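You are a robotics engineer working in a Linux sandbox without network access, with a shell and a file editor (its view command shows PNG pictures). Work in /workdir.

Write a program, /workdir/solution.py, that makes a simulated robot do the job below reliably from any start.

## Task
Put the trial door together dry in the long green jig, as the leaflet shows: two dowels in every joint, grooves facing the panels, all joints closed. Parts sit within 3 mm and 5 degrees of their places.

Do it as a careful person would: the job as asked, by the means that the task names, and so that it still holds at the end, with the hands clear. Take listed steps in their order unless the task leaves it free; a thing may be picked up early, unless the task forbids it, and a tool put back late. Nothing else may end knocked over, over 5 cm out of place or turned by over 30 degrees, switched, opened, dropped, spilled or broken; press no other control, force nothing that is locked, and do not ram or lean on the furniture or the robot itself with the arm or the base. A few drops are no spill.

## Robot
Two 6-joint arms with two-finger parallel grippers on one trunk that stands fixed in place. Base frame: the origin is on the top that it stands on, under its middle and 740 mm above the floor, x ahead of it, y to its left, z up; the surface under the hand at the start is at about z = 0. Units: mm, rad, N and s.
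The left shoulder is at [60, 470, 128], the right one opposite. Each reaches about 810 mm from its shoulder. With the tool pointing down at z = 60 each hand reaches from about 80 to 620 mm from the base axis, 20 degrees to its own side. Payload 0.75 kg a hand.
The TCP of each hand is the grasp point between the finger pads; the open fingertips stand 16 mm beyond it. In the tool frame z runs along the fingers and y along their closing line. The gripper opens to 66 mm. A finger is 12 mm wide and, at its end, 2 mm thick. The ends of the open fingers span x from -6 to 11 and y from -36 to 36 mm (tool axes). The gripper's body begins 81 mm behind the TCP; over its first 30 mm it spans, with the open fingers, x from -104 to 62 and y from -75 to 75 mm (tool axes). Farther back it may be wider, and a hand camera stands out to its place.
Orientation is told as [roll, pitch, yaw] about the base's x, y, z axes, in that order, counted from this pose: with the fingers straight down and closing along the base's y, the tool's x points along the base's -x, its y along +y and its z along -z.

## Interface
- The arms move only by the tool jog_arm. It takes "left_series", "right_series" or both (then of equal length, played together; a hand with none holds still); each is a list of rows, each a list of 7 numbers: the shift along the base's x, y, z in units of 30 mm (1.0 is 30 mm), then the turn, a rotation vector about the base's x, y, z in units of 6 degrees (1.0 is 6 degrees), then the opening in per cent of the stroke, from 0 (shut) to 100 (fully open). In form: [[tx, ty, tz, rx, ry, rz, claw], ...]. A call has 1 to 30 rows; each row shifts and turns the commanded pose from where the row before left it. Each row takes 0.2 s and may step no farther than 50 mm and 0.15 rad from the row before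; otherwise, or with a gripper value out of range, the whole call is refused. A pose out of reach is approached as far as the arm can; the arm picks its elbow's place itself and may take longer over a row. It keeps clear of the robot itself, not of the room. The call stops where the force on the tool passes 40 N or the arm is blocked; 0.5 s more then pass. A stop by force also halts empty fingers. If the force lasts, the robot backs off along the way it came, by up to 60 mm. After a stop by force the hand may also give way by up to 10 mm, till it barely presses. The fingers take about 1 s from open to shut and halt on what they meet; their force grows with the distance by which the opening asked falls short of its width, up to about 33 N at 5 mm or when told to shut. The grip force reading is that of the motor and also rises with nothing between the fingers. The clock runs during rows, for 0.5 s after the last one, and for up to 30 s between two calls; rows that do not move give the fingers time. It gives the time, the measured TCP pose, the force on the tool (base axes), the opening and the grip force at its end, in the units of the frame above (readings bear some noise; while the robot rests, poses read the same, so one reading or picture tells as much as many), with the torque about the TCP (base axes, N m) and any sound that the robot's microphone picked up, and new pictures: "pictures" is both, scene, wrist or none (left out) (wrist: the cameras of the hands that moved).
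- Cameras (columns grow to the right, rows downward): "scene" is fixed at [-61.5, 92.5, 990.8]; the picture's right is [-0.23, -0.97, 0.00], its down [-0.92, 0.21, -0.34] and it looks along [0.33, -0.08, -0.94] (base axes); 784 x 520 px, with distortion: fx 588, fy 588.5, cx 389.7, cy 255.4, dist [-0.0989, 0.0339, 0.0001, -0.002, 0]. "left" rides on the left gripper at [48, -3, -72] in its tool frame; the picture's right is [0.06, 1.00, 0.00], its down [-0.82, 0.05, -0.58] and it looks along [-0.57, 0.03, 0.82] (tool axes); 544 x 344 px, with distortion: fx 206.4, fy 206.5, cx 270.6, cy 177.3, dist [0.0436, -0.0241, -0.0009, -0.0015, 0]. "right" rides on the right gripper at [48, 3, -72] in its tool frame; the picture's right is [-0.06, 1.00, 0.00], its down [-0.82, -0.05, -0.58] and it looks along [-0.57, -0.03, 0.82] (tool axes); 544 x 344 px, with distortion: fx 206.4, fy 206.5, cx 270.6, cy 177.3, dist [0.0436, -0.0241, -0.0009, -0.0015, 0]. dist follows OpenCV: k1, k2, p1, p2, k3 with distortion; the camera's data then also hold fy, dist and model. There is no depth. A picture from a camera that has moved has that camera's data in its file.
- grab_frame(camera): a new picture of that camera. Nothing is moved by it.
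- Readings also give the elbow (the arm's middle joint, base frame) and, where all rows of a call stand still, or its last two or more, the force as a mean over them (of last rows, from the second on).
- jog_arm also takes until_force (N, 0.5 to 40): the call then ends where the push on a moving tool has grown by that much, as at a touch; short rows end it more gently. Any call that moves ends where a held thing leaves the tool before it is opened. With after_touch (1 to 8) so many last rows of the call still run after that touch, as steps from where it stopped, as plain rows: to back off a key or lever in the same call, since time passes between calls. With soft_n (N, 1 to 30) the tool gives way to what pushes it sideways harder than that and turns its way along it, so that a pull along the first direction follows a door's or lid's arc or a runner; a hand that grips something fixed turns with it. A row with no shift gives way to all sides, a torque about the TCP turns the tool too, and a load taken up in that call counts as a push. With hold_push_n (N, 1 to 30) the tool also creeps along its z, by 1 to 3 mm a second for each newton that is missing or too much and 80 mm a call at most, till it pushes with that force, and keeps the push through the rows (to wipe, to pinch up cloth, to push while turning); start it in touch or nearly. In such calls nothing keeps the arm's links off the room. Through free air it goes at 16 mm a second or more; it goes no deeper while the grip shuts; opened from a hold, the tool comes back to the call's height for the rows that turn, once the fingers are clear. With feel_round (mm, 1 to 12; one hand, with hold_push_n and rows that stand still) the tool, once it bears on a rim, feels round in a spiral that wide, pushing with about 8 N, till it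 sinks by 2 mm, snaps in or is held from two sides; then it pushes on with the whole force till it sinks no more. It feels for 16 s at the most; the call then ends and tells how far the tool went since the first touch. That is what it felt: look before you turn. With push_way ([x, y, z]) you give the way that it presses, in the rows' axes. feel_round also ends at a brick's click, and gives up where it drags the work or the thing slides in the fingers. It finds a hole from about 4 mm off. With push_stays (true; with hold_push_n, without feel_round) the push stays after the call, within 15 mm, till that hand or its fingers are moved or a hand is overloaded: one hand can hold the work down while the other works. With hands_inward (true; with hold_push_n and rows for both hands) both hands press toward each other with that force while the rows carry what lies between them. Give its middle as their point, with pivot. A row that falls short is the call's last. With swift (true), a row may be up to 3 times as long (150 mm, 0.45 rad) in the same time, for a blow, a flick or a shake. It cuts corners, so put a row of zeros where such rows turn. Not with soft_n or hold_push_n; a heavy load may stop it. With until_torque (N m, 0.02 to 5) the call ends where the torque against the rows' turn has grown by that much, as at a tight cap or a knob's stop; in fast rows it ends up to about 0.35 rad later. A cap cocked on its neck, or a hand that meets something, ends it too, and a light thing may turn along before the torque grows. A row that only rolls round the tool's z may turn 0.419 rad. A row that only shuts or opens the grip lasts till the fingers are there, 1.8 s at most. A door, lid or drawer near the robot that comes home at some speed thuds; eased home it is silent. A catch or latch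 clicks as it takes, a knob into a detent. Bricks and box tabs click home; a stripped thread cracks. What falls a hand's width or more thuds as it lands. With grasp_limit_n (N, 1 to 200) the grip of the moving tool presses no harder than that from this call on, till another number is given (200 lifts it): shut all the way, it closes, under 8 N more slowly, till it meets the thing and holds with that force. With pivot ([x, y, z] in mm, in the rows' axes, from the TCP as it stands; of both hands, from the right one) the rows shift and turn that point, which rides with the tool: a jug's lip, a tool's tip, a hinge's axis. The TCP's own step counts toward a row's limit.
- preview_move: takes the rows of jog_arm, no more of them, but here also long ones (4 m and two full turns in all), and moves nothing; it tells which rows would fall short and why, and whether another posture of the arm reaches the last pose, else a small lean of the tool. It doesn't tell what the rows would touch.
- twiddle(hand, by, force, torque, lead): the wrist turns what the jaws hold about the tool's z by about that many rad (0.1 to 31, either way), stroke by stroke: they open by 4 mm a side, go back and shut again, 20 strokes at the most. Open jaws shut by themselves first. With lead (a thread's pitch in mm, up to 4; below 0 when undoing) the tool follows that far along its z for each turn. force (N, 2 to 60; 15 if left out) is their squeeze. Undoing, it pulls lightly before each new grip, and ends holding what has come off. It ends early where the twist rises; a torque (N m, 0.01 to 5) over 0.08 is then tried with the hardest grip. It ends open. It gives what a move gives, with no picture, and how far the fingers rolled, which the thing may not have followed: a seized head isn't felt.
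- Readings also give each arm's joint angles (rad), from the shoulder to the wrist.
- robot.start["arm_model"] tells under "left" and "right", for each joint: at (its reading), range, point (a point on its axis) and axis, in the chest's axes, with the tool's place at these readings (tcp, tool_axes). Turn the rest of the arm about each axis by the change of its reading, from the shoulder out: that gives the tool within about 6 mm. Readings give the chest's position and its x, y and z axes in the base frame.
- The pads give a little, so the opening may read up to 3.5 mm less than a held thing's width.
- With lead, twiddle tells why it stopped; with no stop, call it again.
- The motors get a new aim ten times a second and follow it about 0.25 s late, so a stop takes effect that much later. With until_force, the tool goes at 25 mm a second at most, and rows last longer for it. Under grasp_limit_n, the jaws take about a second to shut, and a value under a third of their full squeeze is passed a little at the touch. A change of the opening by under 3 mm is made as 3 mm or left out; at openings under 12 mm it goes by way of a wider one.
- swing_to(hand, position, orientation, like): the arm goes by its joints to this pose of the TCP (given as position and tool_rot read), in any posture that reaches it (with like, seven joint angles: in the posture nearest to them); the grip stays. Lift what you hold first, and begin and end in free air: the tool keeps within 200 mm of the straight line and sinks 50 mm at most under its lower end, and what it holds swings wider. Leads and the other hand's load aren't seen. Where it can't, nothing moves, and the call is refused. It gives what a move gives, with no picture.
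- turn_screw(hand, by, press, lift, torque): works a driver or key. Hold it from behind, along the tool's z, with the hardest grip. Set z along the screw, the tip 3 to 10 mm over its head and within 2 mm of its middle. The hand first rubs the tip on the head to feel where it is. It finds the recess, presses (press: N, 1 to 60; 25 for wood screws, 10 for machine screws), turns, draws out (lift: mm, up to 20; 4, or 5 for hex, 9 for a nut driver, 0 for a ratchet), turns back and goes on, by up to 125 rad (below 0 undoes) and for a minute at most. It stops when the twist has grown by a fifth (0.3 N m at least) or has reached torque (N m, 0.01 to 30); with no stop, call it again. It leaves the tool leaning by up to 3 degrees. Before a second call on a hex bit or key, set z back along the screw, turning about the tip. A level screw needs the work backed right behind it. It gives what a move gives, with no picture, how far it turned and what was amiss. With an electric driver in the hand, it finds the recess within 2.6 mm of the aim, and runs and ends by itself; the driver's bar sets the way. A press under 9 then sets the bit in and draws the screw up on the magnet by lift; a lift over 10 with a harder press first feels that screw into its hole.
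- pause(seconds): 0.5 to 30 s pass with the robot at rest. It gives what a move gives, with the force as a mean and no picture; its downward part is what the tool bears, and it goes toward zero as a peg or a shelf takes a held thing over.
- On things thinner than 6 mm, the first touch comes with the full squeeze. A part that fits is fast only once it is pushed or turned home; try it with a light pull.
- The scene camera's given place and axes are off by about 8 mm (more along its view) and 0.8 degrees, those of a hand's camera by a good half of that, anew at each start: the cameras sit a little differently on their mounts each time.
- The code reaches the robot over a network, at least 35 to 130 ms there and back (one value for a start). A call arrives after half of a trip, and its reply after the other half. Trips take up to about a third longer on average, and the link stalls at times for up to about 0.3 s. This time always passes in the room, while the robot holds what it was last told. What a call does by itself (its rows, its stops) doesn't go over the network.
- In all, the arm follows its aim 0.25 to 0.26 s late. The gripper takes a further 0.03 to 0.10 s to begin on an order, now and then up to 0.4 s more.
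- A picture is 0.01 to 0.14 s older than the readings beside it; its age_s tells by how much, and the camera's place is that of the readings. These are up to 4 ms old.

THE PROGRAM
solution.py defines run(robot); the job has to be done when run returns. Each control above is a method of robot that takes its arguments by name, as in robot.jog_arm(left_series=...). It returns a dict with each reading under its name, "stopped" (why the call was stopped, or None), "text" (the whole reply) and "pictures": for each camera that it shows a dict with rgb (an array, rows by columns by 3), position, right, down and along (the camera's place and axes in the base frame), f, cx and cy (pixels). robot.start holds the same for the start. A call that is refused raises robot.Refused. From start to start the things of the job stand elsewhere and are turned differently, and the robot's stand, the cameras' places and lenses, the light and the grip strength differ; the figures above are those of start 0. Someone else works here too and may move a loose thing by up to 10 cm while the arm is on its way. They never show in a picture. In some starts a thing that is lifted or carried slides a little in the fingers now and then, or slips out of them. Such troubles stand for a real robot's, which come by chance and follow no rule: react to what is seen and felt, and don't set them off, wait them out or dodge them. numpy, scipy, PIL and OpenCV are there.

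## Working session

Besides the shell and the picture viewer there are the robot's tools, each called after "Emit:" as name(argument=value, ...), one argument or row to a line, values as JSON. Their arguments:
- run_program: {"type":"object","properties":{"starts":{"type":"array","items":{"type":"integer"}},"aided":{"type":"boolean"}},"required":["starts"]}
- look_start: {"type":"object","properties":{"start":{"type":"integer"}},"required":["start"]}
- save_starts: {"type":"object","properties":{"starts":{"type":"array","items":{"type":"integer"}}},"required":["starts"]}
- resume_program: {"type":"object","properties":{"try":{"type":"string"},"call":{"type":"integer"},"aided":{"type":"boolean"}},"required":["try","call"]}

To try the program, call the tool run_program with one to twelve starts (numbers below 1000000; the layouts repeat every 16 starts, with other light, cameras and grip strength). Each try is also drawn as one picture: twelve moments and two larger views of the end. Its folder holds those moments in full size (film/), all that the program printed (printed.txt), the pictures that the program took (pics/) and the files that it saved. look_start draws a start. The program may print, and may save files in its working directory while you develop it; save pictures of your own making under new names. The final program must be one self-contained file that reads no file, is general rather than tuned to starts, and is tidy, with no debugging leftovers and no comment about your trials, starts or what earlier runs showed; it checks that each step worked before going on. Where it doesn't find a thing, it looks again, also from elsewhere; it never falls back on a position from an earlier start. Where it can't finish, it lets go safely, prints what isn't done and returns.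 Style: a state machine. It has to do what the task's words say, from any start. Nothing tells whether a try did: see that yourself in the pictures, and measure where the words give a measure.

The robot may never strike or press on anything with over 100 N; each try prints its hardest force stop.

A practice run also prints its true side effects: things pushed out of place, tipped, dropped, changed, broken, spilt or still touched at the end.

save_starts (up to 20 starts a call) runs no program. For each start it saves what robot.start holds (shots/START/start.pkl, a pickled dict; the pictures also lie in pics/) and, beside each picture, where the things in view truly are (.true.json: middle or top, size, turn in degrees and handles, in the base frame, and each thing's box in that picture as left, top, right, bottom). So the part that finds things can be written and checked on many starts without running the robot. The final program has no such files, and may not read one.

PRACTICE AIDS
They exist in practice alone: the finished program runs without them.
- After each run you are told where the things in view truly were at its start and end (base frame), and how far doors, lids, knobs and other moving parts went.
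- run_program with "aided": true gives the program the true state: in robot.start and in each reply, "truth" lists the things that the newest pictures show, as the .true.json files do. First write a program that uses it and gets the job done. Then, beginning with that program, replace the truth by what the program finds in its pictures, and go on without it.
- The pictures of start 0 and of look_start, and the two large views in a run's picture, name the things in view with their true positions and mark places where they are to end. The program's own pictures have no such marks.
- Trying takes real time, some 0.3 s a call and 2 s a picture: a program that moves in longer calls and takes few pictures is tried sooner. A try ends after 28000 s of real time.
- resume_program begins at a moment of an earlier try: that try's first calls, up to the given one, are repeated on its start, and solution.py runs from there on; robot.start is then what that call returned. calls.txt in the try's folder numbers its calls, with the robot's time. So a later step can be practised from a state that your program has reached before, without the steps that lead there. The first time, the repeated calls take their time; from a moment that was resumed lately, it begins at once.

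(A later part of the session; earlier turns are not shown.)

```bash
cd /workdir && sed -n 260,280p src/f_job.py; echo ......; sed -n 520,840p src/f_job.py
```

```text
        if norm(self.miss(goal(), point)[:2]) > 2.5:
            raise Trouble("the part cannot be brought into line")

    def close_on(self, place):
        """Grips the part, taking it to be at this place."""
        rig, world, hand = self.rig, self.world, self.hand
        rig.bring(hand, place @ self.piece.grip, FINGERTIP, (0.8, 0.8, 1))
        rig.jaws(hand, 0.0)
        log('  width', rig.width(hand), rig.reply[hand + '_gripper_force'])
        if not self.pinched():
            raise Trouble("the fingers did not close on the part")
        held, pinch = inv(world.tool(hand)) @ world.place(self.part), self.pinch()
        held = turn(np.cross(held[:3, 0], Y * np.sign(held[1, 0])), apply(held, pinch)) @ held
        held[1, 3] -= apply(held, pinch)[1]
        world.put(self.part, hand, held, (0.3, 0.4, 0.4, 0.01, 0.01, 0.008), pinch)

    def grip_top(self):
        """Closes the fingers on the seated part's top, where it would be if the part stood plumb."""
        self.attend()
        top, place = self.piece.shape.size[2] * Z, self.plumb()
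        axes = self.overhead(self.hand)[:3, :3]
......
        if not -3 < self.height() < self.piece.entry - 1.5:
            raise Trouble("the part does not enter")
        return "release"

    def push(self):
        """Pushes the part on till it sits or its dowels bite, and sees that it has not just slid in the fingers."""
        rig, hand, shape = self.rig, self.hand, self.piece.shape
        if shape is DOWEL:
            rig.sweep(hand, rig.sink(hand, FINGERTIP, 0.5), FINGERTIP, (), 8)
            rig.relax(hand)
            return "release"
        hold = Hold(rig, hand, FINGERTIP, self.tool_for(self.ajar(-(shape is PANEL), 0, 0)))
        for _ in range(7 if shape is LOWER_RAIL else 3):
            before = self.height()
            rig.drive({hand: hold.stroke((0, 1.5), 6 if shape is PANEL else 8)})
            log('  pushed', fd(self.miss(self.seat())), hold.off(), rig.force(hand))
            if self.height() > before - 1 and norm(hold.off()[:2]) < 1.5:
                break
        rig.relax(hand)
        self.look_at_load(3)
        log('  seen', fd(self.miss(self.seat())))
        if not -3 < self.height() < self.piece.entry - 1 or min(self.aside(), self.aside(150)) > ENGAGED:
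            raise Trouble("the part does not enter")
        if shape in UPRIGHTS:
            goal = raised(self.seat(), self.height())
            self.nudge(lambda: goal, self.pinch(), (1, 1, 3, 0.05, 0.05, 0.05))
        return "release"

    def release(self):
        rig, hand, piece = self.rig, self.hand, self.piece
        self.lodge(self.height())
        rig.jaws(hand, piece.shape.size[0] + 14)
        way = Z + 0.6 * SIDE[hand] * Y * (piece.shape is not DOWEL)
        rig.go(hand, pose(way * (piece.shape.size[2] + 18 - self.pinch()[2])) @ self.world.tool(hand), step=10)
        return "press" if piece.shape is DOWEL else "check"

    def press(self):
        """Presses the part home: with the palms where the door would rock away, else with the fingertips."""
        if self.piece.shape is UPPER_RAIL:
            touches = self.straddle()
        else:
            self.attend()
            touches = [self.cover() if self.piece.dowel_in(*UPRIGHTS) else self.touch()]
        peek(self)
        try:
            self.bear_on(touches)
        finally:
            self.lift_off(touches)
        self.lodge(0)
        return "check"

    def lodge(self, height):
        """Takes the part to stand in the door at about this height over its seat."""
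        piece = self.piece
        spread = SEATED_PLAY[piece.shape] + np.array([0, 0, 2, 0.005, 0.003, 0]) * (piece.shape is not DOWEL)
        self.world.put(self.part, piece.support.body, raised(piece.seat, max(height, 0)), spread)
        piece.body = self.part

    def overhead(self, hand):
        """The steepest pose in which a hand has its fingertips just over the seated part."""
        top = apply(raised(self.seat(), self.height() + 4), self.piece.shape.size[2] * Z)
        poses = [pose(top, pointing(-90 * SIDE[hand], tilt)) @ pose(-FINGERTIP) for tilt in range(0, 60, 3)]
        return next((T for T in poses if inverse(hand, T)[2] > 50 * DEG), poses[-1])

    def astride(self, hand, away=0.0):
        """The pose in which a hand's palm lies on an end of the top rail, or is so far away from that end."""
        side, axes = SIDE[hand], self.seat()[:3, :3]
        top = apply(self.world.place(self.part), (0, (RAIL_LONG / 2 + away) * side, RAIL_HIGH + away / 8))
        return pose(top, axes @ pointing(-90 * side, 3 + away / 3)) @ pose(-PALM)

    def covering(self):
        """For a dowel in an upright: a rib of the palm, and the hand's pose when it has pressed the dowel home with it."""
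        piece, side = self.piece, SIDE[self.hand]
        if not piece.dowel_in(*UPRIGHTS):
            return ()
        upright = self.seat(piece.support)
        top = upright @ piece.seat @ pose(DOWEL_LONG * Z, pointing(-90 * side))
        within_reach = inverse(self.hand, raised(top @ pose(-PALM_RIBS[0]), piece.entry))[2] > 42 * DEG
        rib = PALM_RIBS[0 if within_reach and (top - upright)[1, 3] * side > 0 else 1]
        return rib, top @ pose(-rib)

    def attend(self):
        """Brings the hand that reaches it most steeply over the seated part, and has the other watch."""
        rig, shape = self.rig, self.piece.shape
        goals = {hand: self.overhead(hand) for hand in ([self.hand] if shape is DOWEL else SIDE)}
        self.hand = hand = min(goals, key=lambda hand: np.arccos(-goals[hand][2, 2]) + 10 * DEG * (hand != self.hand))
        if span(self.world.tool(hand), goals[hand]) > 45:
            poses = [raised(goals[hand], 20), raised(goals[hand], -25), *self.covering()[1:]]
            self.make_way(hand, poses)
            rig.arms[hand].opening = shape.size[0] + 20
            rig.travel(hand, poses[0])
            self.watch(OTHER[hand], apply(self.plumb(), shape.size[2] / 2 * Z), poses)
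            self.look_at_door()

    def touch(self):
        """Sets the fingertips on the part; they stand apart on an upright, which would rock away."""
        rig, world, hand, piece = self.rig, self.world, self.hand, self.piece
        dowel, spot, axes = piece.shape is DOWEL, piece.shape.size[2] * Z, self.overhead(hand)[:3, :3]
        top = apply(raised(self.seat(), self.height()) if dowel else world.place(self.part), spot)
        opening, edge = (0.0, 3.5) if dowel else (7.0, 5.0)
        tip = FINGERTIP + X * min(-30 * axes[2, 0], edge)
        rig.jaws(hand, opening)
        way = rig.effects(hand, tip)[:3, 1]
        rig.bring(hand, pose(top + 4 * way / way[2], axes) @ pose(-tip), tip, (0.6, 0.8 if dowel else 1.5, 1.5))
        rig.follow({hand: rig.sink(hand, tip, (apply(world.tool(hand), tip) - top)[2])})
        log('  touch', hand, round(tip[0], 1), rig.width(hand), apply(world.tool(hand), tip) - top)
        return Touch(rig, hand, tip, apply(self.seat(), spot)[2], self.miss(self.seat(), spot)[:2] * (not dowel))

    def cover(self):
        """Brings the palm over a dowel in an upright.  The fingers flank the upright, which keeps it plumb."""
        rig, hand, entry = self.rig, self.hand, self.piece.entry
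        way_out = self.world.tool(hand)
        rig.jaws(hand, 56.0)
        rig.go(hand, raised(self.covering()[1], entry + 3), step=10)
        self.look([hand])
        rib, home = self.covering()
        log('  over', hand, rib[0], apply(self.world.tool(hand) - home, rib), rig.force(hand))
        rig.bring(hand, raised(home, entry), rib, (1, 0.8, 2))
        rig.jaws(hand, THICK + 1)
        log('  touch', hand, rib[0], rig.width(hand), apply(self.world.tool(hand) - home, rib))
        return Hold(rig, hand, rib, home, way_out)

    def straddle(self):
        """Lays both palms on the top rail.  The fingers flank the stiles, which keeps the open joints from buckling."""
        rig, world = self.rig, self.world
        for hand in SIDE:
            rig.arms[hand].opening = 66.0
            rig.travel(hand, self.astride(hand, 85))
        self.look(SIDE, self.neighbours())
        rig.follow({hand: rig.line(hand, [raised(self.astride(hand, away), 7) for away in (30, 0)], 10) for hand in SIDE})
        for hand in SIDE:
            rig.jaws(hand, THICK + 1)
        peek(self)
        rig.follow({hand: rig.line(hand, [self.astride(hand)], 2) for hand in SIDE})
        log('  touch', 'both', *[(apply(world.tool(h) - self.astride(h), PALM), rig.force(h)) for h in SIDE])
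        home = self.seat() @ inv(world.place(self.part))
        return [Hold(rig, hand, PALM, home @ self.astride(hand), self.astride(hand, 85)) for hand in SIDE]

    def bear_on(self, touches):
        """Presses harder and harder, swaying so that no dowel jams, till the part sinks no more near its seat."""
        shape, force, hardest = self.piece.shape, 10, min(25 + 3 * self.visits["press"], 31)
        sway = (0.8, 1.1) if shape is DOWEL else (0, 1.6)
        enough, rounds, creep = (25, 30, 0.2) if shape is UPPER_RAIL else (16, 20, 0.4)
        heights = np.array([touch.off()[2] for touch in touches])
        for _ in range(rounds):
            before, eased = heights, 3 * np.clip(heights.max() - heights - 2.5, 0, 2)
            try:
                self.rig.drive({touch.hand: touch.stroke(sway, force - less) for touch, less in zip(touches, eased)})
            except Trouble:
                hardest = force - 3
            heights = np.array([touch.off()[2] for touch in touches])
            log('  press', force, np.round(sway, 2), *[(t.hand[0] + ' %s %s') % (t.off(), self.rig.force(t.hand).round()) for t in touches]); peek(self)
            if heights.min() < -3.5 or (heights - before).max() > 4:
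                raise Trouble("the fingers have come off the part")
            low, sunk = heights.max() < 3.2, (before - heights).max()
            if low and sunk < creep and force >= min(enough, hardest):
                return
            if force < enough if low else sunk < 4:
                force += 4 if force < 18 else 3
            force = min(force, hardest)
            if shape is UPPER_RAIL:
                sway = (0, 1.6 if low or sunk > 0.7 else min(sway[1] + 0.4, 3.6))
        raise Trouble("the part does not go home")

    def lift_off(self, touches):
        """Eases the press and takes the fingertips off the part without dragging or pulling it."""
        rig, height = self.rig, np.mean([touch.off()[2] for touch in touches])
        if -3.5 < height < self.height() + 4:
            rig.drive({touch.hand: touch.stroke((), 5) for touch in touches})
            self.lodge(height - 1)
        for touch in touches:
            rig.relax(touch.hand)
            log('  left at', touch.off(), rig.width(touch.hand))
            if touch.way_out is not None:
                rig.jaws(touch.hand, 66.0)
            elif rig.width(touch.hand) > rig.arms[touch.hand].opening + 1:
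                rig.jaws(touch.hand, self.piece.shape.size[0] + 4)
        rig.follow({touch.hand: rig.sink(touch.hand, touch.tip, -8) for touch in touches})
        for touch in touches:
            clear = raised(self.world.tool(touch.hand), 12 + max(self.height() - height, 0))
            rig.go(touch.hand, clear if touch.way_out is None else touch.way_out, step=8)

    def revisit(self):
        """Brings both hands back to a piece that is already in the door."""
        if self.piece.shape is not UPPER_RAIL:
            self.attend()
        return "check"

    def check(self):
        """Measures how the part sits, and ticks the piece off if it is home and plumb."""
        piece, shape = self.piece, self.piece.shape
        in_rail = piece.dowel_in(LOWER_RAIL)
        if shape is UPPER_RAIL:
            for hand in (self.hand, OTHER[self.hand]):
                self.watch(hand, apply(self.seat(), 140 * SIDE[hand] * Y), [])
        share = 1 if in_rail else self.look_at_door()
        off = self.miss(self.seat(), shape.size[2] * Z)
        log('  RESULT', piece.name, fd(off), round(share, 2), round(self.lean(), 1))
        if (share < 0.4 and shape is not DOWEL) or off[2] < -3.5:
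            raise Trouble("the part is not seen in its place")
        if abs(self.lean()) > 8:
            self.trouble = "the door has tipped in the jig"
            return "straighten"
        if off[2] + abs(off[3]) * shape.size[1] / 2 > (3 if shape is PANEL else 1.8):
            self.trouble = "the part is not home"
            if shape in (LOWER_RAIL, PANEL) or (in_rail and abs(off[2] - 10.3) < 1.3):
                raise Trouble(self.trouble)
            return "press"
        if shape in (*UPRIGHTS, UPPER_RAIL) and max(abs(off[:2])) > 1.5 + 0.5 * self.visits["press"]:
            self.trouble = "the part leans"
            return "press"
        self.done.append(self.todo.pop(0))
        self.visits, self.misses = Counter(), []
        rail = self.done[0]
        rail.seat[1, 3] = rail.body.place.value[1, 3]
        for seated in self.done:
            self.world.put(seated.body, seated.support.body, seated.seat.copy(), SEATED_PLAY[seated.shape])
        return "choose"

    def straighten(self):
        """Rights a door that has tipped in the jig, by shutting the fingers where its top belongs."""
        self.grip_top()
        return "release"

    # -- states that mend

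    def lift(self):
        """Lifts the part just off the door, to be aimed anew."""
        self.rig.relax(self.hand)
        self.rig.go(self.hand, raised(self.world.tool(self.hand), self.piece.entry + 6 - self.height()), step=3)
        self.look_at_load(3)
        return "back_off" if self.visits["lift"] % 8 == 0 else "poise"

    def back_off(self):
        """Takes the part off the door the way it came, unless a groove would drag a panel along."""
        if self.piece.sideways and self.aside() < ENGAGED:
            return "zip"
        tool, goal = self.world.tool(self.hand), self.tool_for(self.hover(APPROACH))
        self.rig.go(self.hand, raised(tool, goal[2, 3] - tool[2, 3]), goal, step=4)
        return "carry"

    def regrip(self):
        """Takes hold again of a part that sits amiss."""
        self.grip_top()
        return "lift"

    def let_go(self):
        """Opens the hand and draws it back."""
        rig, world, hand, piece = self.rig, self.world, self.hand, self.piece
        if piece.body and self.holding():
            return "release"
        rig.jaws(hand, piece.shape.size[0] + 20)
        rig.go(hand, raised(world.tool(hand), 90 if piece.body and piece.shape is UPPER_RAIL else 45), step=10)
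        return "revisit" if piece.body else "search"

    def search(self):
        """Looks for the part anew, from more and more places; a dowel is found by its rack."""
        rig, world, shape, pictures, found = self.rig, self.world, self.piece.shape, [], []
        hole = (inv(world.place(self.rack)) @ self.source)[:3, 3]
        if self.part in world.bodies:
            world.bodies.remove(self.part)
        self.part = self.piece.body = None
        for outlooks in ((0, 1), (2, 6)):
            for hand in SIDE:
                for T in [self.outlooks(hand)[k] for k in outlooks] + [HOME[hand]]:
                    if Space(rig, hand, opening=66.0).room(T) > 20:
                        rig.arms[hand].opening = 66.0
                        rig.travel(hand, T)
                        pictures.append(rig.picture(hand))
            pictures.append(rig.picture("scene"))
            if shape is not DOWEL:
                found = find_standing(world, pictures, [shape])
            elif track(world, pictures, self.rack, (0.5, 0.2, 0.1, 1e-4, 1e-4, 0.002)) > 0.5:
                found = [world.add(DOWEL, pose(hole), RACKED_PLAY, self.rack)]
            rig.take(rig.reply)
            if found:
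                if shape is STILE and world.place(found[0])[:3, 1] @ self.source[:3, 1] < 0:
                    world.turn_about(found[0])
                return "choose"
        raise Trouble("the part cannot be found")

    # -- states that end

    def give_up(self):
        """Takes a part that is still in the hand back to where it came from."""
        rig, hand = self.rig, self.hand
        if self.holding() and not self.piece.body:
            goal = self.tool_for(self.source)
            rig.go(hand, raised(self.world.tool(hand), 20), step=5)
            self.make_way(hand, [goal, raised(goal, 60)])
            rig.travel(hand, raised(goal, 50))
            rig.bring(hand, raised(goal, 36), self.in_tool(), (0.6, 0.6, 2))
            rig.go(hand, raised(goal, 1), step=3)
        return "withdraw"

    def withdraw(self):
        if self.holding():
            self.world.put(self.part, None, self.world.place(self.part), UNSURE)
            self.rig.jaws(self.hand, self.part.shape.size[0] + 16)
            self.rig.go(self.hand, raised(self.world.tool(self.hand), 45), step=10)
        return "retire"

    def retire(self):
        for hand in SIDE:
            self.rig.travel(hand, HOME[hand])
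        return "report"

    def report(self):
        if self.done and not self.todo:
            print("The door is together.")
        else:
            print("Not done:", ", ".join(piece.name for piece in self.todo) or "the whole door", f"({self.trouble})")


def run(robot):
    Job(robot).run()
```

```bash
cd /workdir && cat src/d_find.py src/e_motion.py
```

```text
# ---------------------------------------------------------------------------- finding things

CELL = 3.0
BENCH_GRID = np.stack(np.meshgrid(np.arange(30, 660, CELL), np.arange(-500, 500, CELL), 0, indexing="ij"), -1)[:, :, 0]
UNSURE = (4, 4, 3, 0.01, 0.015, 0.04)


def paint_map(world, picture, paint):
    """How much each pixel has the colour of a paint, judged against the colour of the bench."""
    spots = picture.pixels(apply(inv(world.camera(picture)[0]), BENCH_GRID[:150:5, ::5]))
    shown = picture.shows(spots)
    if shown.sum() < 20:
        return None
    colour = (picture.tones[1] - np.median(sample(picture.tones[1], spots)[shown], 0))[..., 1:]
    wanted = (tone(COLOURS[paint]) - tone(COLOURS[BENCH]))[1:]
    strength = np.clip(colour @ wanted / (wanted @ wanted) * 2.5 - 0.4, 0, 1)
    return np.float32(strength * np.clip((unit(colour) @ unit(wanted) - 0.86) / 0.08, 0, 1))


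def footprints(world, pictures, shape, heights, count):
    """The likeliest places on the bench for a block of a shape's paint and footprint that fills these heights."""
    size, (total, views) = shape.footprint, np.zeros((2,) + BENCH_GRID.shape[:2], np.float32)
    for picture in pictures:
        view, painted = inv(world.camera(picture)[0]), paint_map(world, picture, shape.paint)
        if painted is None:
            continue
        known = picture.cover(0 * painted, [apply(view @ world.place(b), b.shape.corners) for b in world.bodies])
        for height in heights:
            spots = picture.pixels(apply(view, BENCH_GRID + height * Z))
            shown = picture.shows(spots) * (1 - sample(known, spots))
            total += shown * np.log(0.1 + sample(painted, spots))
            views += shown
    filled = np.exp((total + 0.3 * np.log(0.3)) / (views + 0.3))
    reach = int((norm(size) / 2 + 18) / CELL)
    around = np.moveaxis(np.mgrid[-reach:reach + 1, -reach:reach + 1], 0, -1) * CELL
    best, angles = np.zeros((2,) + filled.shape)
    for angle in np.arange(0, np.pi, 2 * CELL / max(size)):
        outside = (np.abs(around @ rot(Z * angle)[:2, :2]) - np.divide(size, 2)).max(-1)
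        inner, ring = np.clip(0.5 - outside / CELL, 0, 1), (outside > 3) & (outside < 15)
        score = cv2.filter2D(filled, -1, np.float32(inner / inner.sum() - 1.2 * ring / ring.sum()))
        angles[score > best] = angle
        best = np.maximum(best, score)
    places = []
    while len(places) < count and best.max() > 0.02:
        cell = np.unravel_index(best.argmax(), best.shape)
        places.append(pose(BENCH_GRID[cell], rot(Z * angles[cell])))
        best[(np.abs(apply(inv(places[-1]), BENCH_GRID)[..., :2]) < np.divide(size, 2) + 15).all(-1)] = 0
    return places


def find_standing(world, pictures, shapes, count=1, spread=UNSURE):
    """Adds up to so many things of like shapes to the world, those that the pictures bear out best."""
    _, long, high = shapes[0].size
    foot, veiled, leeway = (0, 0, 30) if shapes[0] in (JIG, RACK) else (HOLDER_FLOOR, min(HOLDER_TOP, 0.53 * high), 9)

    def fit(shape, place, doubt):
        body = world.add(shape, place, doubt)
        body.veiled = veiled
        sizes = [len(world.outline(picture, body)[0]) * world.random.uniform(0.3, 1) for picture in pictures]
        agreement(world, [pictures[k] for k in np.argsort(sizes)[::-1]], body)
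        return body

    heights = np.linspace(max(veiled, 0.4 * high), foot + high - 3, 3)
    guesses = footprints(world, pictures, shapes[0], heights, count + 5)
    before, fits, found = world.state(), [], []
    for guess, shape, twist in product(guesses, shapes, (0, 8, -8)):
        body = fit(shape, guess @ pose(foot * Z, rot(Z * twist / long)), spread)
        place = world.place(body)
        if abs(place[2, 3] - foot) < leeway and place[2, 2] > np.cos(4 * DEG):
            fits.append((agreement(world, pictures, body, need=np.inf), shape, place))
        world.restore(before)
    for score, shape, place in sorted(fits, key=lambda fit: -fit[0]):
        vacant = all(b.shape.distance(apply(inv(world.place(b)) @ place, high / 2 * Z)) > 8 for b in world.bodies)
        if vacant and score > 0.45: log('   fit', shape.size, fmt(place), int(score * 100))
        if vacant and score > (0.62 if long == RAIL_LONG else 0.5) and len(found) < count:
            found.append(fit(shape, place, np.multiply(spread, 0.25)))
    return found


def agreement(world, pictures, body, need=0.5, floor=20):
    """The share of a body's outline that the pictures show, marked down if little of it is in view."""
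    shares, counts = np.array([world.observe(picture, body, need) for picture in pictures]).T
    return shares @ counts / (counts.sum() + floor)


def calibrate(world, pictures, bodies):
    """Fits fixed things to the pictures of one camera, in several orders because a first fit may mislead."""
    def fit(first):
        for picture, body in product(pictures[first:] + pictures[:first], bodies):
            world.observe(picture, body)
        return np.mean([agreement(world, pictures, body, need=np.inf) for body in bodies])

    return world.best_of(fit, range(5))


def track(world, pictures, body, spread, about=(0, 0, 0), steady=False):
    """Fits a body that has likely moved by a spread about a point of it; unless it is steady, maybe much farther."""
    def fit(scale):
        world.loosen(body, np.multiply(spread, abs(scale)), about)
        share = agreement(world, pictures[::np.sign(scale)], body, floor=1)
        return share - caution * np.log(abs(scale)), share, scale

    caution = 0.08 if body.shape is DOWEL else 0.03  # a dowel is easily taken for the next one
    _, share, scale = world.best_of(fit, (1,) if steady else (1, 5, -5, 25, -25))
    if scale != 1: log('    wider', body.shape.size[1], scale, round(share, 2))
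    return share


def shade(world, pictures, body, points, beside):
    """How bright points of a body are against those to either side of them, in the view where they are darkest."""
    ratios = [1.0]
    for picture, slip in product(pictures, (-0.3, 0, 0.3)):
        camera = world.camera(picture)[0]
        seen = apply(world.view(picture, body)[0], np.array(points) + np.outer(slip + np.array([0, 1, -1]), beside)[:, None])
        spots = picture.pixels(seen)
        clear = world.cast(camera[:3, 3], seen[0] @ camera[:3, :3].T)[0] > 1 - 8 / seen[0, :, 2]
        clear &= picture.shows(spots).all(0) & (norm(spots[1] - spots[2], axis=1) > 4)
        if clear.sum() >= 2:
            light = sample(picture.sharp, spots)[:, clear].mean((1, 2)) + 5
            ratios.append(light[0] / light[1:].min())
    return min(ratios)

# ------------------------------------------------------------------------------------ motion

class Trouble(Exception):
    """A step did not go as it should."""


# What stands fixed round the station, as poses and half sizes: the camera's post, the walls on the left
# and behind the bench, and the two leaflets as far forward as they may lean.
FIXTURES = [(pose((0, 0, 400)), (25, 25, 400)), (pose((300, 700, 400)), (900, 90, 900)),
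            (pose((760, 0, 400)), (90, 1200, 900))]
FIXTURES += [(pose((465, y, 0), rot(Y * 31 * DEG)) @ pose((50, 0, 150)), (50, 290, 150)) for y in (40, -780)]
ROW_UNITS = np.repeat([30, 6 * DEG], 3)
LEVERS = np.array([450, 450, 350, 220, 220, 180])  # about how far the hand goes as each joint turns


def joint_line(start, end, step):
    return list(np.linspace(start, end, int(norm((end - start) * LEVERS) / step) + 2)[1:])


class Space:
    """The room that an arm and its load have among the things and beside the other arm."""

    def __init__(self, rig, hand, floor=36.0, ignore=(), other_poses=(), opening=None):
        world, other = rig.world, OTHER[hand]
        self.hand, self.floor, self.opening = hand, floor, opening or max(rig.width(hand), rig.arms[hand].opening)
        boxes = FIXTURES + [(world.place(b) @ pose(b.shape.limits.mean(0)), b.shape.size / 2)
                            for b in world.bodies if b.bearer != hand and b not in ignore]
        self.frames, self.halves = inv([T for T, _ in boxes]), np.array([half for _, half in boxes])
        self.other = np.vstack([arm_balls(other, inverse(other, T), rig.width(other))
                                for T in other_poses or [world.tool(other)]])
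        self.load = np.zeros((0, 4))
        for body in world.bodies:
            if body.bearer == hand:
                radius, (low, high) = body.shape.size[0] / 2, body.shape.limits
                grid = [np.linspace(a + radius, b - radius, 1 + int((b - a) / 18)) for a, b in zip(low, high)]
                centres = apply(body.place.value, np.stack(np.meshgrid(*grid), -1).reshape(-1, 3))
                self.load = np.c_[centres, np.full(len(centres), radius)]

    def gaps(self, T, spare=0.0):
        """The arm's gap to each obstacle at a pose of the tool; the last is far below zero if it is out of reach."""
        q = inverse(self.hand, T)
        balls = np.vstack([arm_balls(self.hand, q, self.opening), np.c_[apply(T, self.load[:, :3]), self.load[:, 3]]])
        centres, radii = balls[:, :3], balls[:, 3]
        local = centres @ self.frames[:, :3, :3].transpose(0, 2, 1) + self.frames[:, None, :3, 3]
        things = box_distance(local, self.halves[:, None])
        arm = (cdist(centres, self.other[:, :3]) - self.other[:, 3]).min(1) - 10
        gaps = (np.vstack([things, arm, centres[:, 2] - self.floor]) - radii).min(1)
        return np.append(gaps, 1000 if comfortable(self.hand, q, spare) else -1000)

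    def room(self, T, spare=0.0):
        return self.gaps(T, spare).min()

    def route(self, start, goal, margin=18.0):
        """Waypoints of a short way that keeps a margin, which may shrink toward what is near the way's ends."""
        random, ends = np.random.default_rng(0), [(T, self.gaps(T)) for T in (start, goal)]

        def free(q):
            T, wanted = forward(self.hand, q)[0], margin
            for end, gaps in ends:
                way = span(T, end)
                wanted = np.minimum(wanted, np.r_[gaps[:-1] - 2 + 0.08 * way, gaps[-1] if way < 50 else margin])
            return np.allclose(inverse(self.hand, T), q) and (self.gaps(T) >= wanted).all()

        def grow(tree, aim):
            branch = min(tree, key=lambda path: norm((path[-1] - aim) * LEVERS))
            steps = list(takewhile(free, joint_line(branch[-1], aim, 12)))
            tree += [branch + steps[:count] for count in (len(steps) // 2, len(steps)) if count]
            return branch + steps

        roots = np.array([inverse(self.hand, T) for T in (start, goal)])
        trees, aim, paths = [[[root]] for root in roots], roots[1], [None, None]
        for attempt in range(1500):
            first = attempt % 2
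            paths[first] = grow(trees[first], aim)
            paths[1 - first] = grow(trees[1 - first], paths[first][-1])
            if np.allclose(paths[0][-1], paths[1][-1]):
                break
            share = np.clip(random.uniform(-0.5, 1.5), 0, 1)
            aim = (1 - share, share) @ roots + random.normal(0, random.choice((25, 60, 150)), 6) / LEVERS
        else:
            raise Trouble("there is no free way")
        way = paths[0] + paths[1][-2::-1]
        for _ in range(80 * bool(attempt)):
            a, b = sorted(random.choice(len(way), 2, replace=False))
            shortcut = joint_line(way[a], way[b], 12)
            if len(shortcut) < b - a and all(map(free, random.permutation(shortcut))):
                way[a + 1:b + 1] = shortcut
        return [forward(self.hand, q)[0] for q in way[:0:-2][::-1]]


class Arm:
    """The commanded state of an arm, and the dead band that friction gives each of its joints."""

    # The middle and the half width of the bands, and what each mm of lever of the hand's weight adds to them.
    MIDDLE = DEG * np.array([(0, 0.21, -0.04, 0.03, -0.07, 0), (0, -0.00344, -0.00084, -0.0054, -0.0031, 0)])
    HALF = DEG * np.array([(0.125, 0.16, 0.22, 0.155, 0.225, 0.12), (0, 0.0021, 0.00085, 0.0004, 0.0005, 0)])
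    SCATTER = np.repeat([0.38, 0.13 * DEG], 3)  # of the pose that a call ends at
    GIVE = DEG / np.array([3000, 4000, 7000, 1800, 2800, 1000])  # of each joint, for a torque of 1 N mm

    def __init__(self, hand, reply):
        self.hand, self.aim, self.opening = hand, read_pose(reply, hand), 66.0

    def lead(self, q, ways):
        """By how much the command has to lead joints that move these ways, or that are to stay put."""
        lever = -effects(self.hand, q, -100 * Z)[2]
        return self.MIDDLE[0] + self.MIDDLE[1] * lever + np.sign(ways) * (self.HALF[0] + self.HALF[1] * abs(lever))

    def commands(self, q, postures, strain=0.0):
        """Commanded poses that take the joints through postures and ease them to rest; a strain makes them push."""
        aims, ways = [self.aim], np.zeros(6)
        for count, posture in enumerate(postures, 1):
            change = posture - q
            moves = np.abs(change) > np.where(change * ways > 0, 0.0, 0.02 * DEG)
            q, ways = q + change * moves, np.where(moves, change, ways)
            command = q + self.lead(q, ways) + strain * min(count / 3, 1)
            aims += straight(aims[-1], forward(self.hand, command)[0], 31)
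        almost = shifted(aims[-1], 0.07 * difference(aims[-2], aims[-1]))
        return [*aims[1:-1], almost, aims[-1], aims[-1], aims[-1]]

    def rows(self, aims):
        rows = []
        for aim in aims:
            step = np.round(difference(aim, self.aim) / ROW_UNITS, 3)
            rows.append([*map(float, step), float(np.clip(self.opening / 0.66, 0, 100))])
            self.aim = shifted(self.aim, step * ROW_UNITS)
        return rows


class Rig:
    """The robot, moved in true poses: its errors, as far as the world knows them, are allowed for."""

    def __init__(self, robot):
        self.robot, self.reply = robot, robot.start
        self.arms = {h: Arm(h, self.reply) for h in SIDE}
        told = {name: Picture(name, data, self.reply).told for name, data in self.reply["pictures"].items()}
        self.world = World(told["scene"], {h: inv(read_pose(self.reply, h)) @ told[h] for h in SIDE},
                           {h: read_posture(self.reply, h) for h in SIDE})

    def take(self, reply):
        self.reply = reply
        for hand in SIDE:
            self.world.moved(hand, read_posture(reply, hand))

    def width(self, hand):
        return self.reply[hand + "_grip_width"]

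    def force(self, hand):
        return np.array(self.reply.get(hand + "_mean force", self.reply[hand + "_ft_force"]))

    def picture(self, camera):
        data = self.robot.grab_frame(camera=camera)["pictures"][camera]
        return self.world.mask(Picture(camera, data, self.reply))

    def play(self, aims):
        """Sends commanded poses, one for each row.  Tells whether the call was cut short."""
        count = max(map(len, aims.values()))
        for first in range(0, count, 30):
            series = {h + "_series": self.arms[h].rows((a + a[-1:] * count)[first:min(first + 30, count)])
                      for h, a in aims.items()}
            self.take(self.robot.jog_arm(**series))
            if self.reply["stopped"] or "out of reach" in self.reply["text"]:
                for hand in SIDE:
                    self.arms[hand].aim = read_pose(self.reply, hand)
                return True
        return False

    def swing(self, hand, command):
        """Gives the joints a command outright, which leaves the commanded pose exactly known."""
        aim = forward(hand, command)[0]
        angles = Rotation.from_matrix(aim[:3, :3] @ TOOL_DOWN).as_euler("xyz")
        self.take(self.robot.swing_to(hand=hand, position=aim[:3, 3].tolist(), orientation=angles.tolist(),
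                                      like=np.insert(command, 2, 0).tolist()))
        self.arms[hand].aim = aim

    def relax(self, hand):
        """Lets an arm stay where it is without pushing."""
        q = self.world.q[hand]
        try:
            self.swing(hand, q + self.arms[hand].lead(q, 0))
        except self.robot.Refused:
            log('  RELAX REFUSED')
            self.play({hand: self.arms[hand].commands(q, [q])})

    def drive(self, aims):
        if self.play(aims):
            for hand in SIDE:
                self.relax(hand)
            raise Trouble("a move was cut short")

    def follow(self, paths):
        """Takes one arm or both through lists of joint readings."""
        self.drive({hand: self.arms[hand].commands(self.world.q[hand], path) for hand, path in paths.items()})

    def line(self, hand, waypoints, step=24.0):
        """Joint readings along straight lines through true poses."""
        poses = [self.world.tool(hand)]
        for goal in waypoints:
            poses += straight(poses[-1], goal, step)
        return np.array([inverse(hand, T) - self.world.joint_error(hand) for T in poses[1:]])

    def go(self, hand, *waypoints, step=24.0):
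        self.follow({hand: self.line(hand, waypoints, step)})

    def travel(self, hand, goal):
        """Goes to a pose by a way that is clear of everything known."""
        self.go(hand, *Space(self, hand).route(self.world.tool(hand), goal))

    def effects(self, hand, point):
        return effects(hand, self.world.q[hand] + self.world.joint_error(hand), point)

    def nudge(self, hand, goal, point, limits):
        """A fine move by only those joints that are worth their scatter, judged at a point of the tool."""
        wanted = np.r_[difference(goal @ pose(point), self.world.tool(hand) @ pose(point)) / limits, np.zeros(6)]
        gains = np.r_[self.effects(hand, point) / np.reshape(limits, (6, 1)), np.eye(6) / (6 * DEG)]
        scatter = np.minimum(norm(inv(self.effects(hand, 0 * Z)) * Arm.SCATTER, axis=1), 0.2 * DEG)
        choices = []
        for used in list(product((0, 1), repeat=6))[1:]:
            change = np.linalg.lstsq(gains * used, wanted, rcond=1e-9)[0] * used
            left = np.abs(gains @ change - wanted)
            choices.append((norm(np.maximum(left, 8 * left - 4))**2 + norm(gains * used * scatter)**2, change))
        q, change = self.world.q[hand], min(choices, key=lambda choice: choice[0])[1]
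        self.follow({hand: joint_line(q, q + change, 8)})

    def bring(self, hand, goal, point, leeway):
        """Moves an empty hand straight to a pose, till a point of it is within so much of its place."""
        self.go(hand, goal, step=7)
        for _ in range(5):
            if (np.abs(apply(goal, point) - apply(self.world.tool(hand), point)) < leeway).all():
                return
            self.nudge(hand, goal, point, (*leeway, 0.025, 0.025, 0.025))

    def sink(self, hand, point, depth):
        """Joint readings that lower a point of the tool by the shoulder alone, so that it cannot stray."""
        q = self.world.q[hand]
        return joint_line(q, q - np.eye(6)[1] * depth / self.effects(hand, point)[2, 1], 3)

    def steer(self, hand, point, shift):
        """Joint readings that shift a point of the tool a little by the shoulder and the wrist, which rub least."""
        joints = np.eye(6)[:, [1, 3, 4, 5]]
        return self.world.q[hand] + joints @ np.linalg.solve(self.effects(hand, point)[[0, 1, 2, 5]] @ joints, [*shift, 0])

    def stroke(self, hand, path, point, sway=(), force=0.0, pace=1.0, slack=False):
        """Commands to follow a path in touch and bear down; a slack stroke does not insist on the path's start.

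        Meanwhile a point of the tool sways along x and y, and about z and y, by as many of these as are given.
        """
        gains, sway = self.effects(hand, point), np.pad(sway, (0, 4 - len(sway)))
        moves = np.vstack([np.pad(inv(gains[[0, 1, 5], 3:]).T, ((0, 0), (3, 0))), inv(gains)[:, 4]])
        path = [*path] + [path[-1]] * (26 - len(path) if sway.any() else 3 * bool(force))
        k = np.arange(1, len(path) + 1)[:, None]
        figure = np.sin(pace * k * (1.1, 0.75, 0.55, 1.1)) * np.minimum(np.minimum(k, k[::-1] - 1) / 6, 1) * sway
        start = path[0] if slack else self.world.q[hand]
        return self.arms[hand].commands(start, path + figure @ moves, -gains[2] * Arm.GIVE * force)

    def sweep(self, hand, *stroke, **how):
        self.drive({hand: self.stroke(hand, *stroke, **how)})

    def jaws(self, hand, opening):
        self.arms[hand].opening = opening
        self.drive({hand: [self.arms[hand].aim] * 3})


class Touch:
    """A hand's fingertips on a point of a seated part, which belongs at a level and leans by so much."""

    def __init__(self, rig, hand, tip, level, lean):
        self.rig, self.hand, self.tip, self.lean, self.way_out = rig, hand, tip, lean, None
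        self.drift = np.array([level / 250, 0])  # by which a hand strays as it presses
        self.aim = np.append(apply(rig.world.tool(hand), tip)[:2] - lean, level)

    def off(self):
        return apply(self.rig.world.tool(self.hand), self.tip) - self.aim

    def stroke(self, sway, force):
        """Commands for a round of pressing, which also steers the door toward plumb."""
        off = self.off()[:2]
        self.drift = np.clip(self.drift + 0.2 * (off - self.lean), -2, 2) * any(sway)
        self.lean = self.lean - np.clip(0.6 * self.lean, -1.5, 1.5)
        shift = np.append(-np.clip(0.6 * off, -1.5, 1.5) - self.drift, -0.5)
        return self.rig.stroke(self.hand, [self.rig.steer(self.hand, self.tip, shift)], self.tip, sway, force)


class Hold(Touch):
    """A hand that bears on a part with its grip or its palm, and keeps over the pose that it has when the part is home."""

    def __init__(self, rig, hand, tip, home, way_out=None):
        self.rig, self.hand, self.tip, self.home, self.way_out = rig, hand, tip, home, way_out
        self.drift, self.aim = np.zeros(2), apply(home, tip)

    def stroke(self, sway, force):
        off = self.off()
        self.drift = np.clip(self.drift + 0.3 * np.clip(off[:2], -1.5, 1.5), -2, 2)
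        goal = pose([*-self.drift, off[2] - 0.5]) @ self.home
        return self.rig.stroke(self.hand, self.rig.line(self.hand, [goal]), self.tip, sway, force + 5, slack=True)
```

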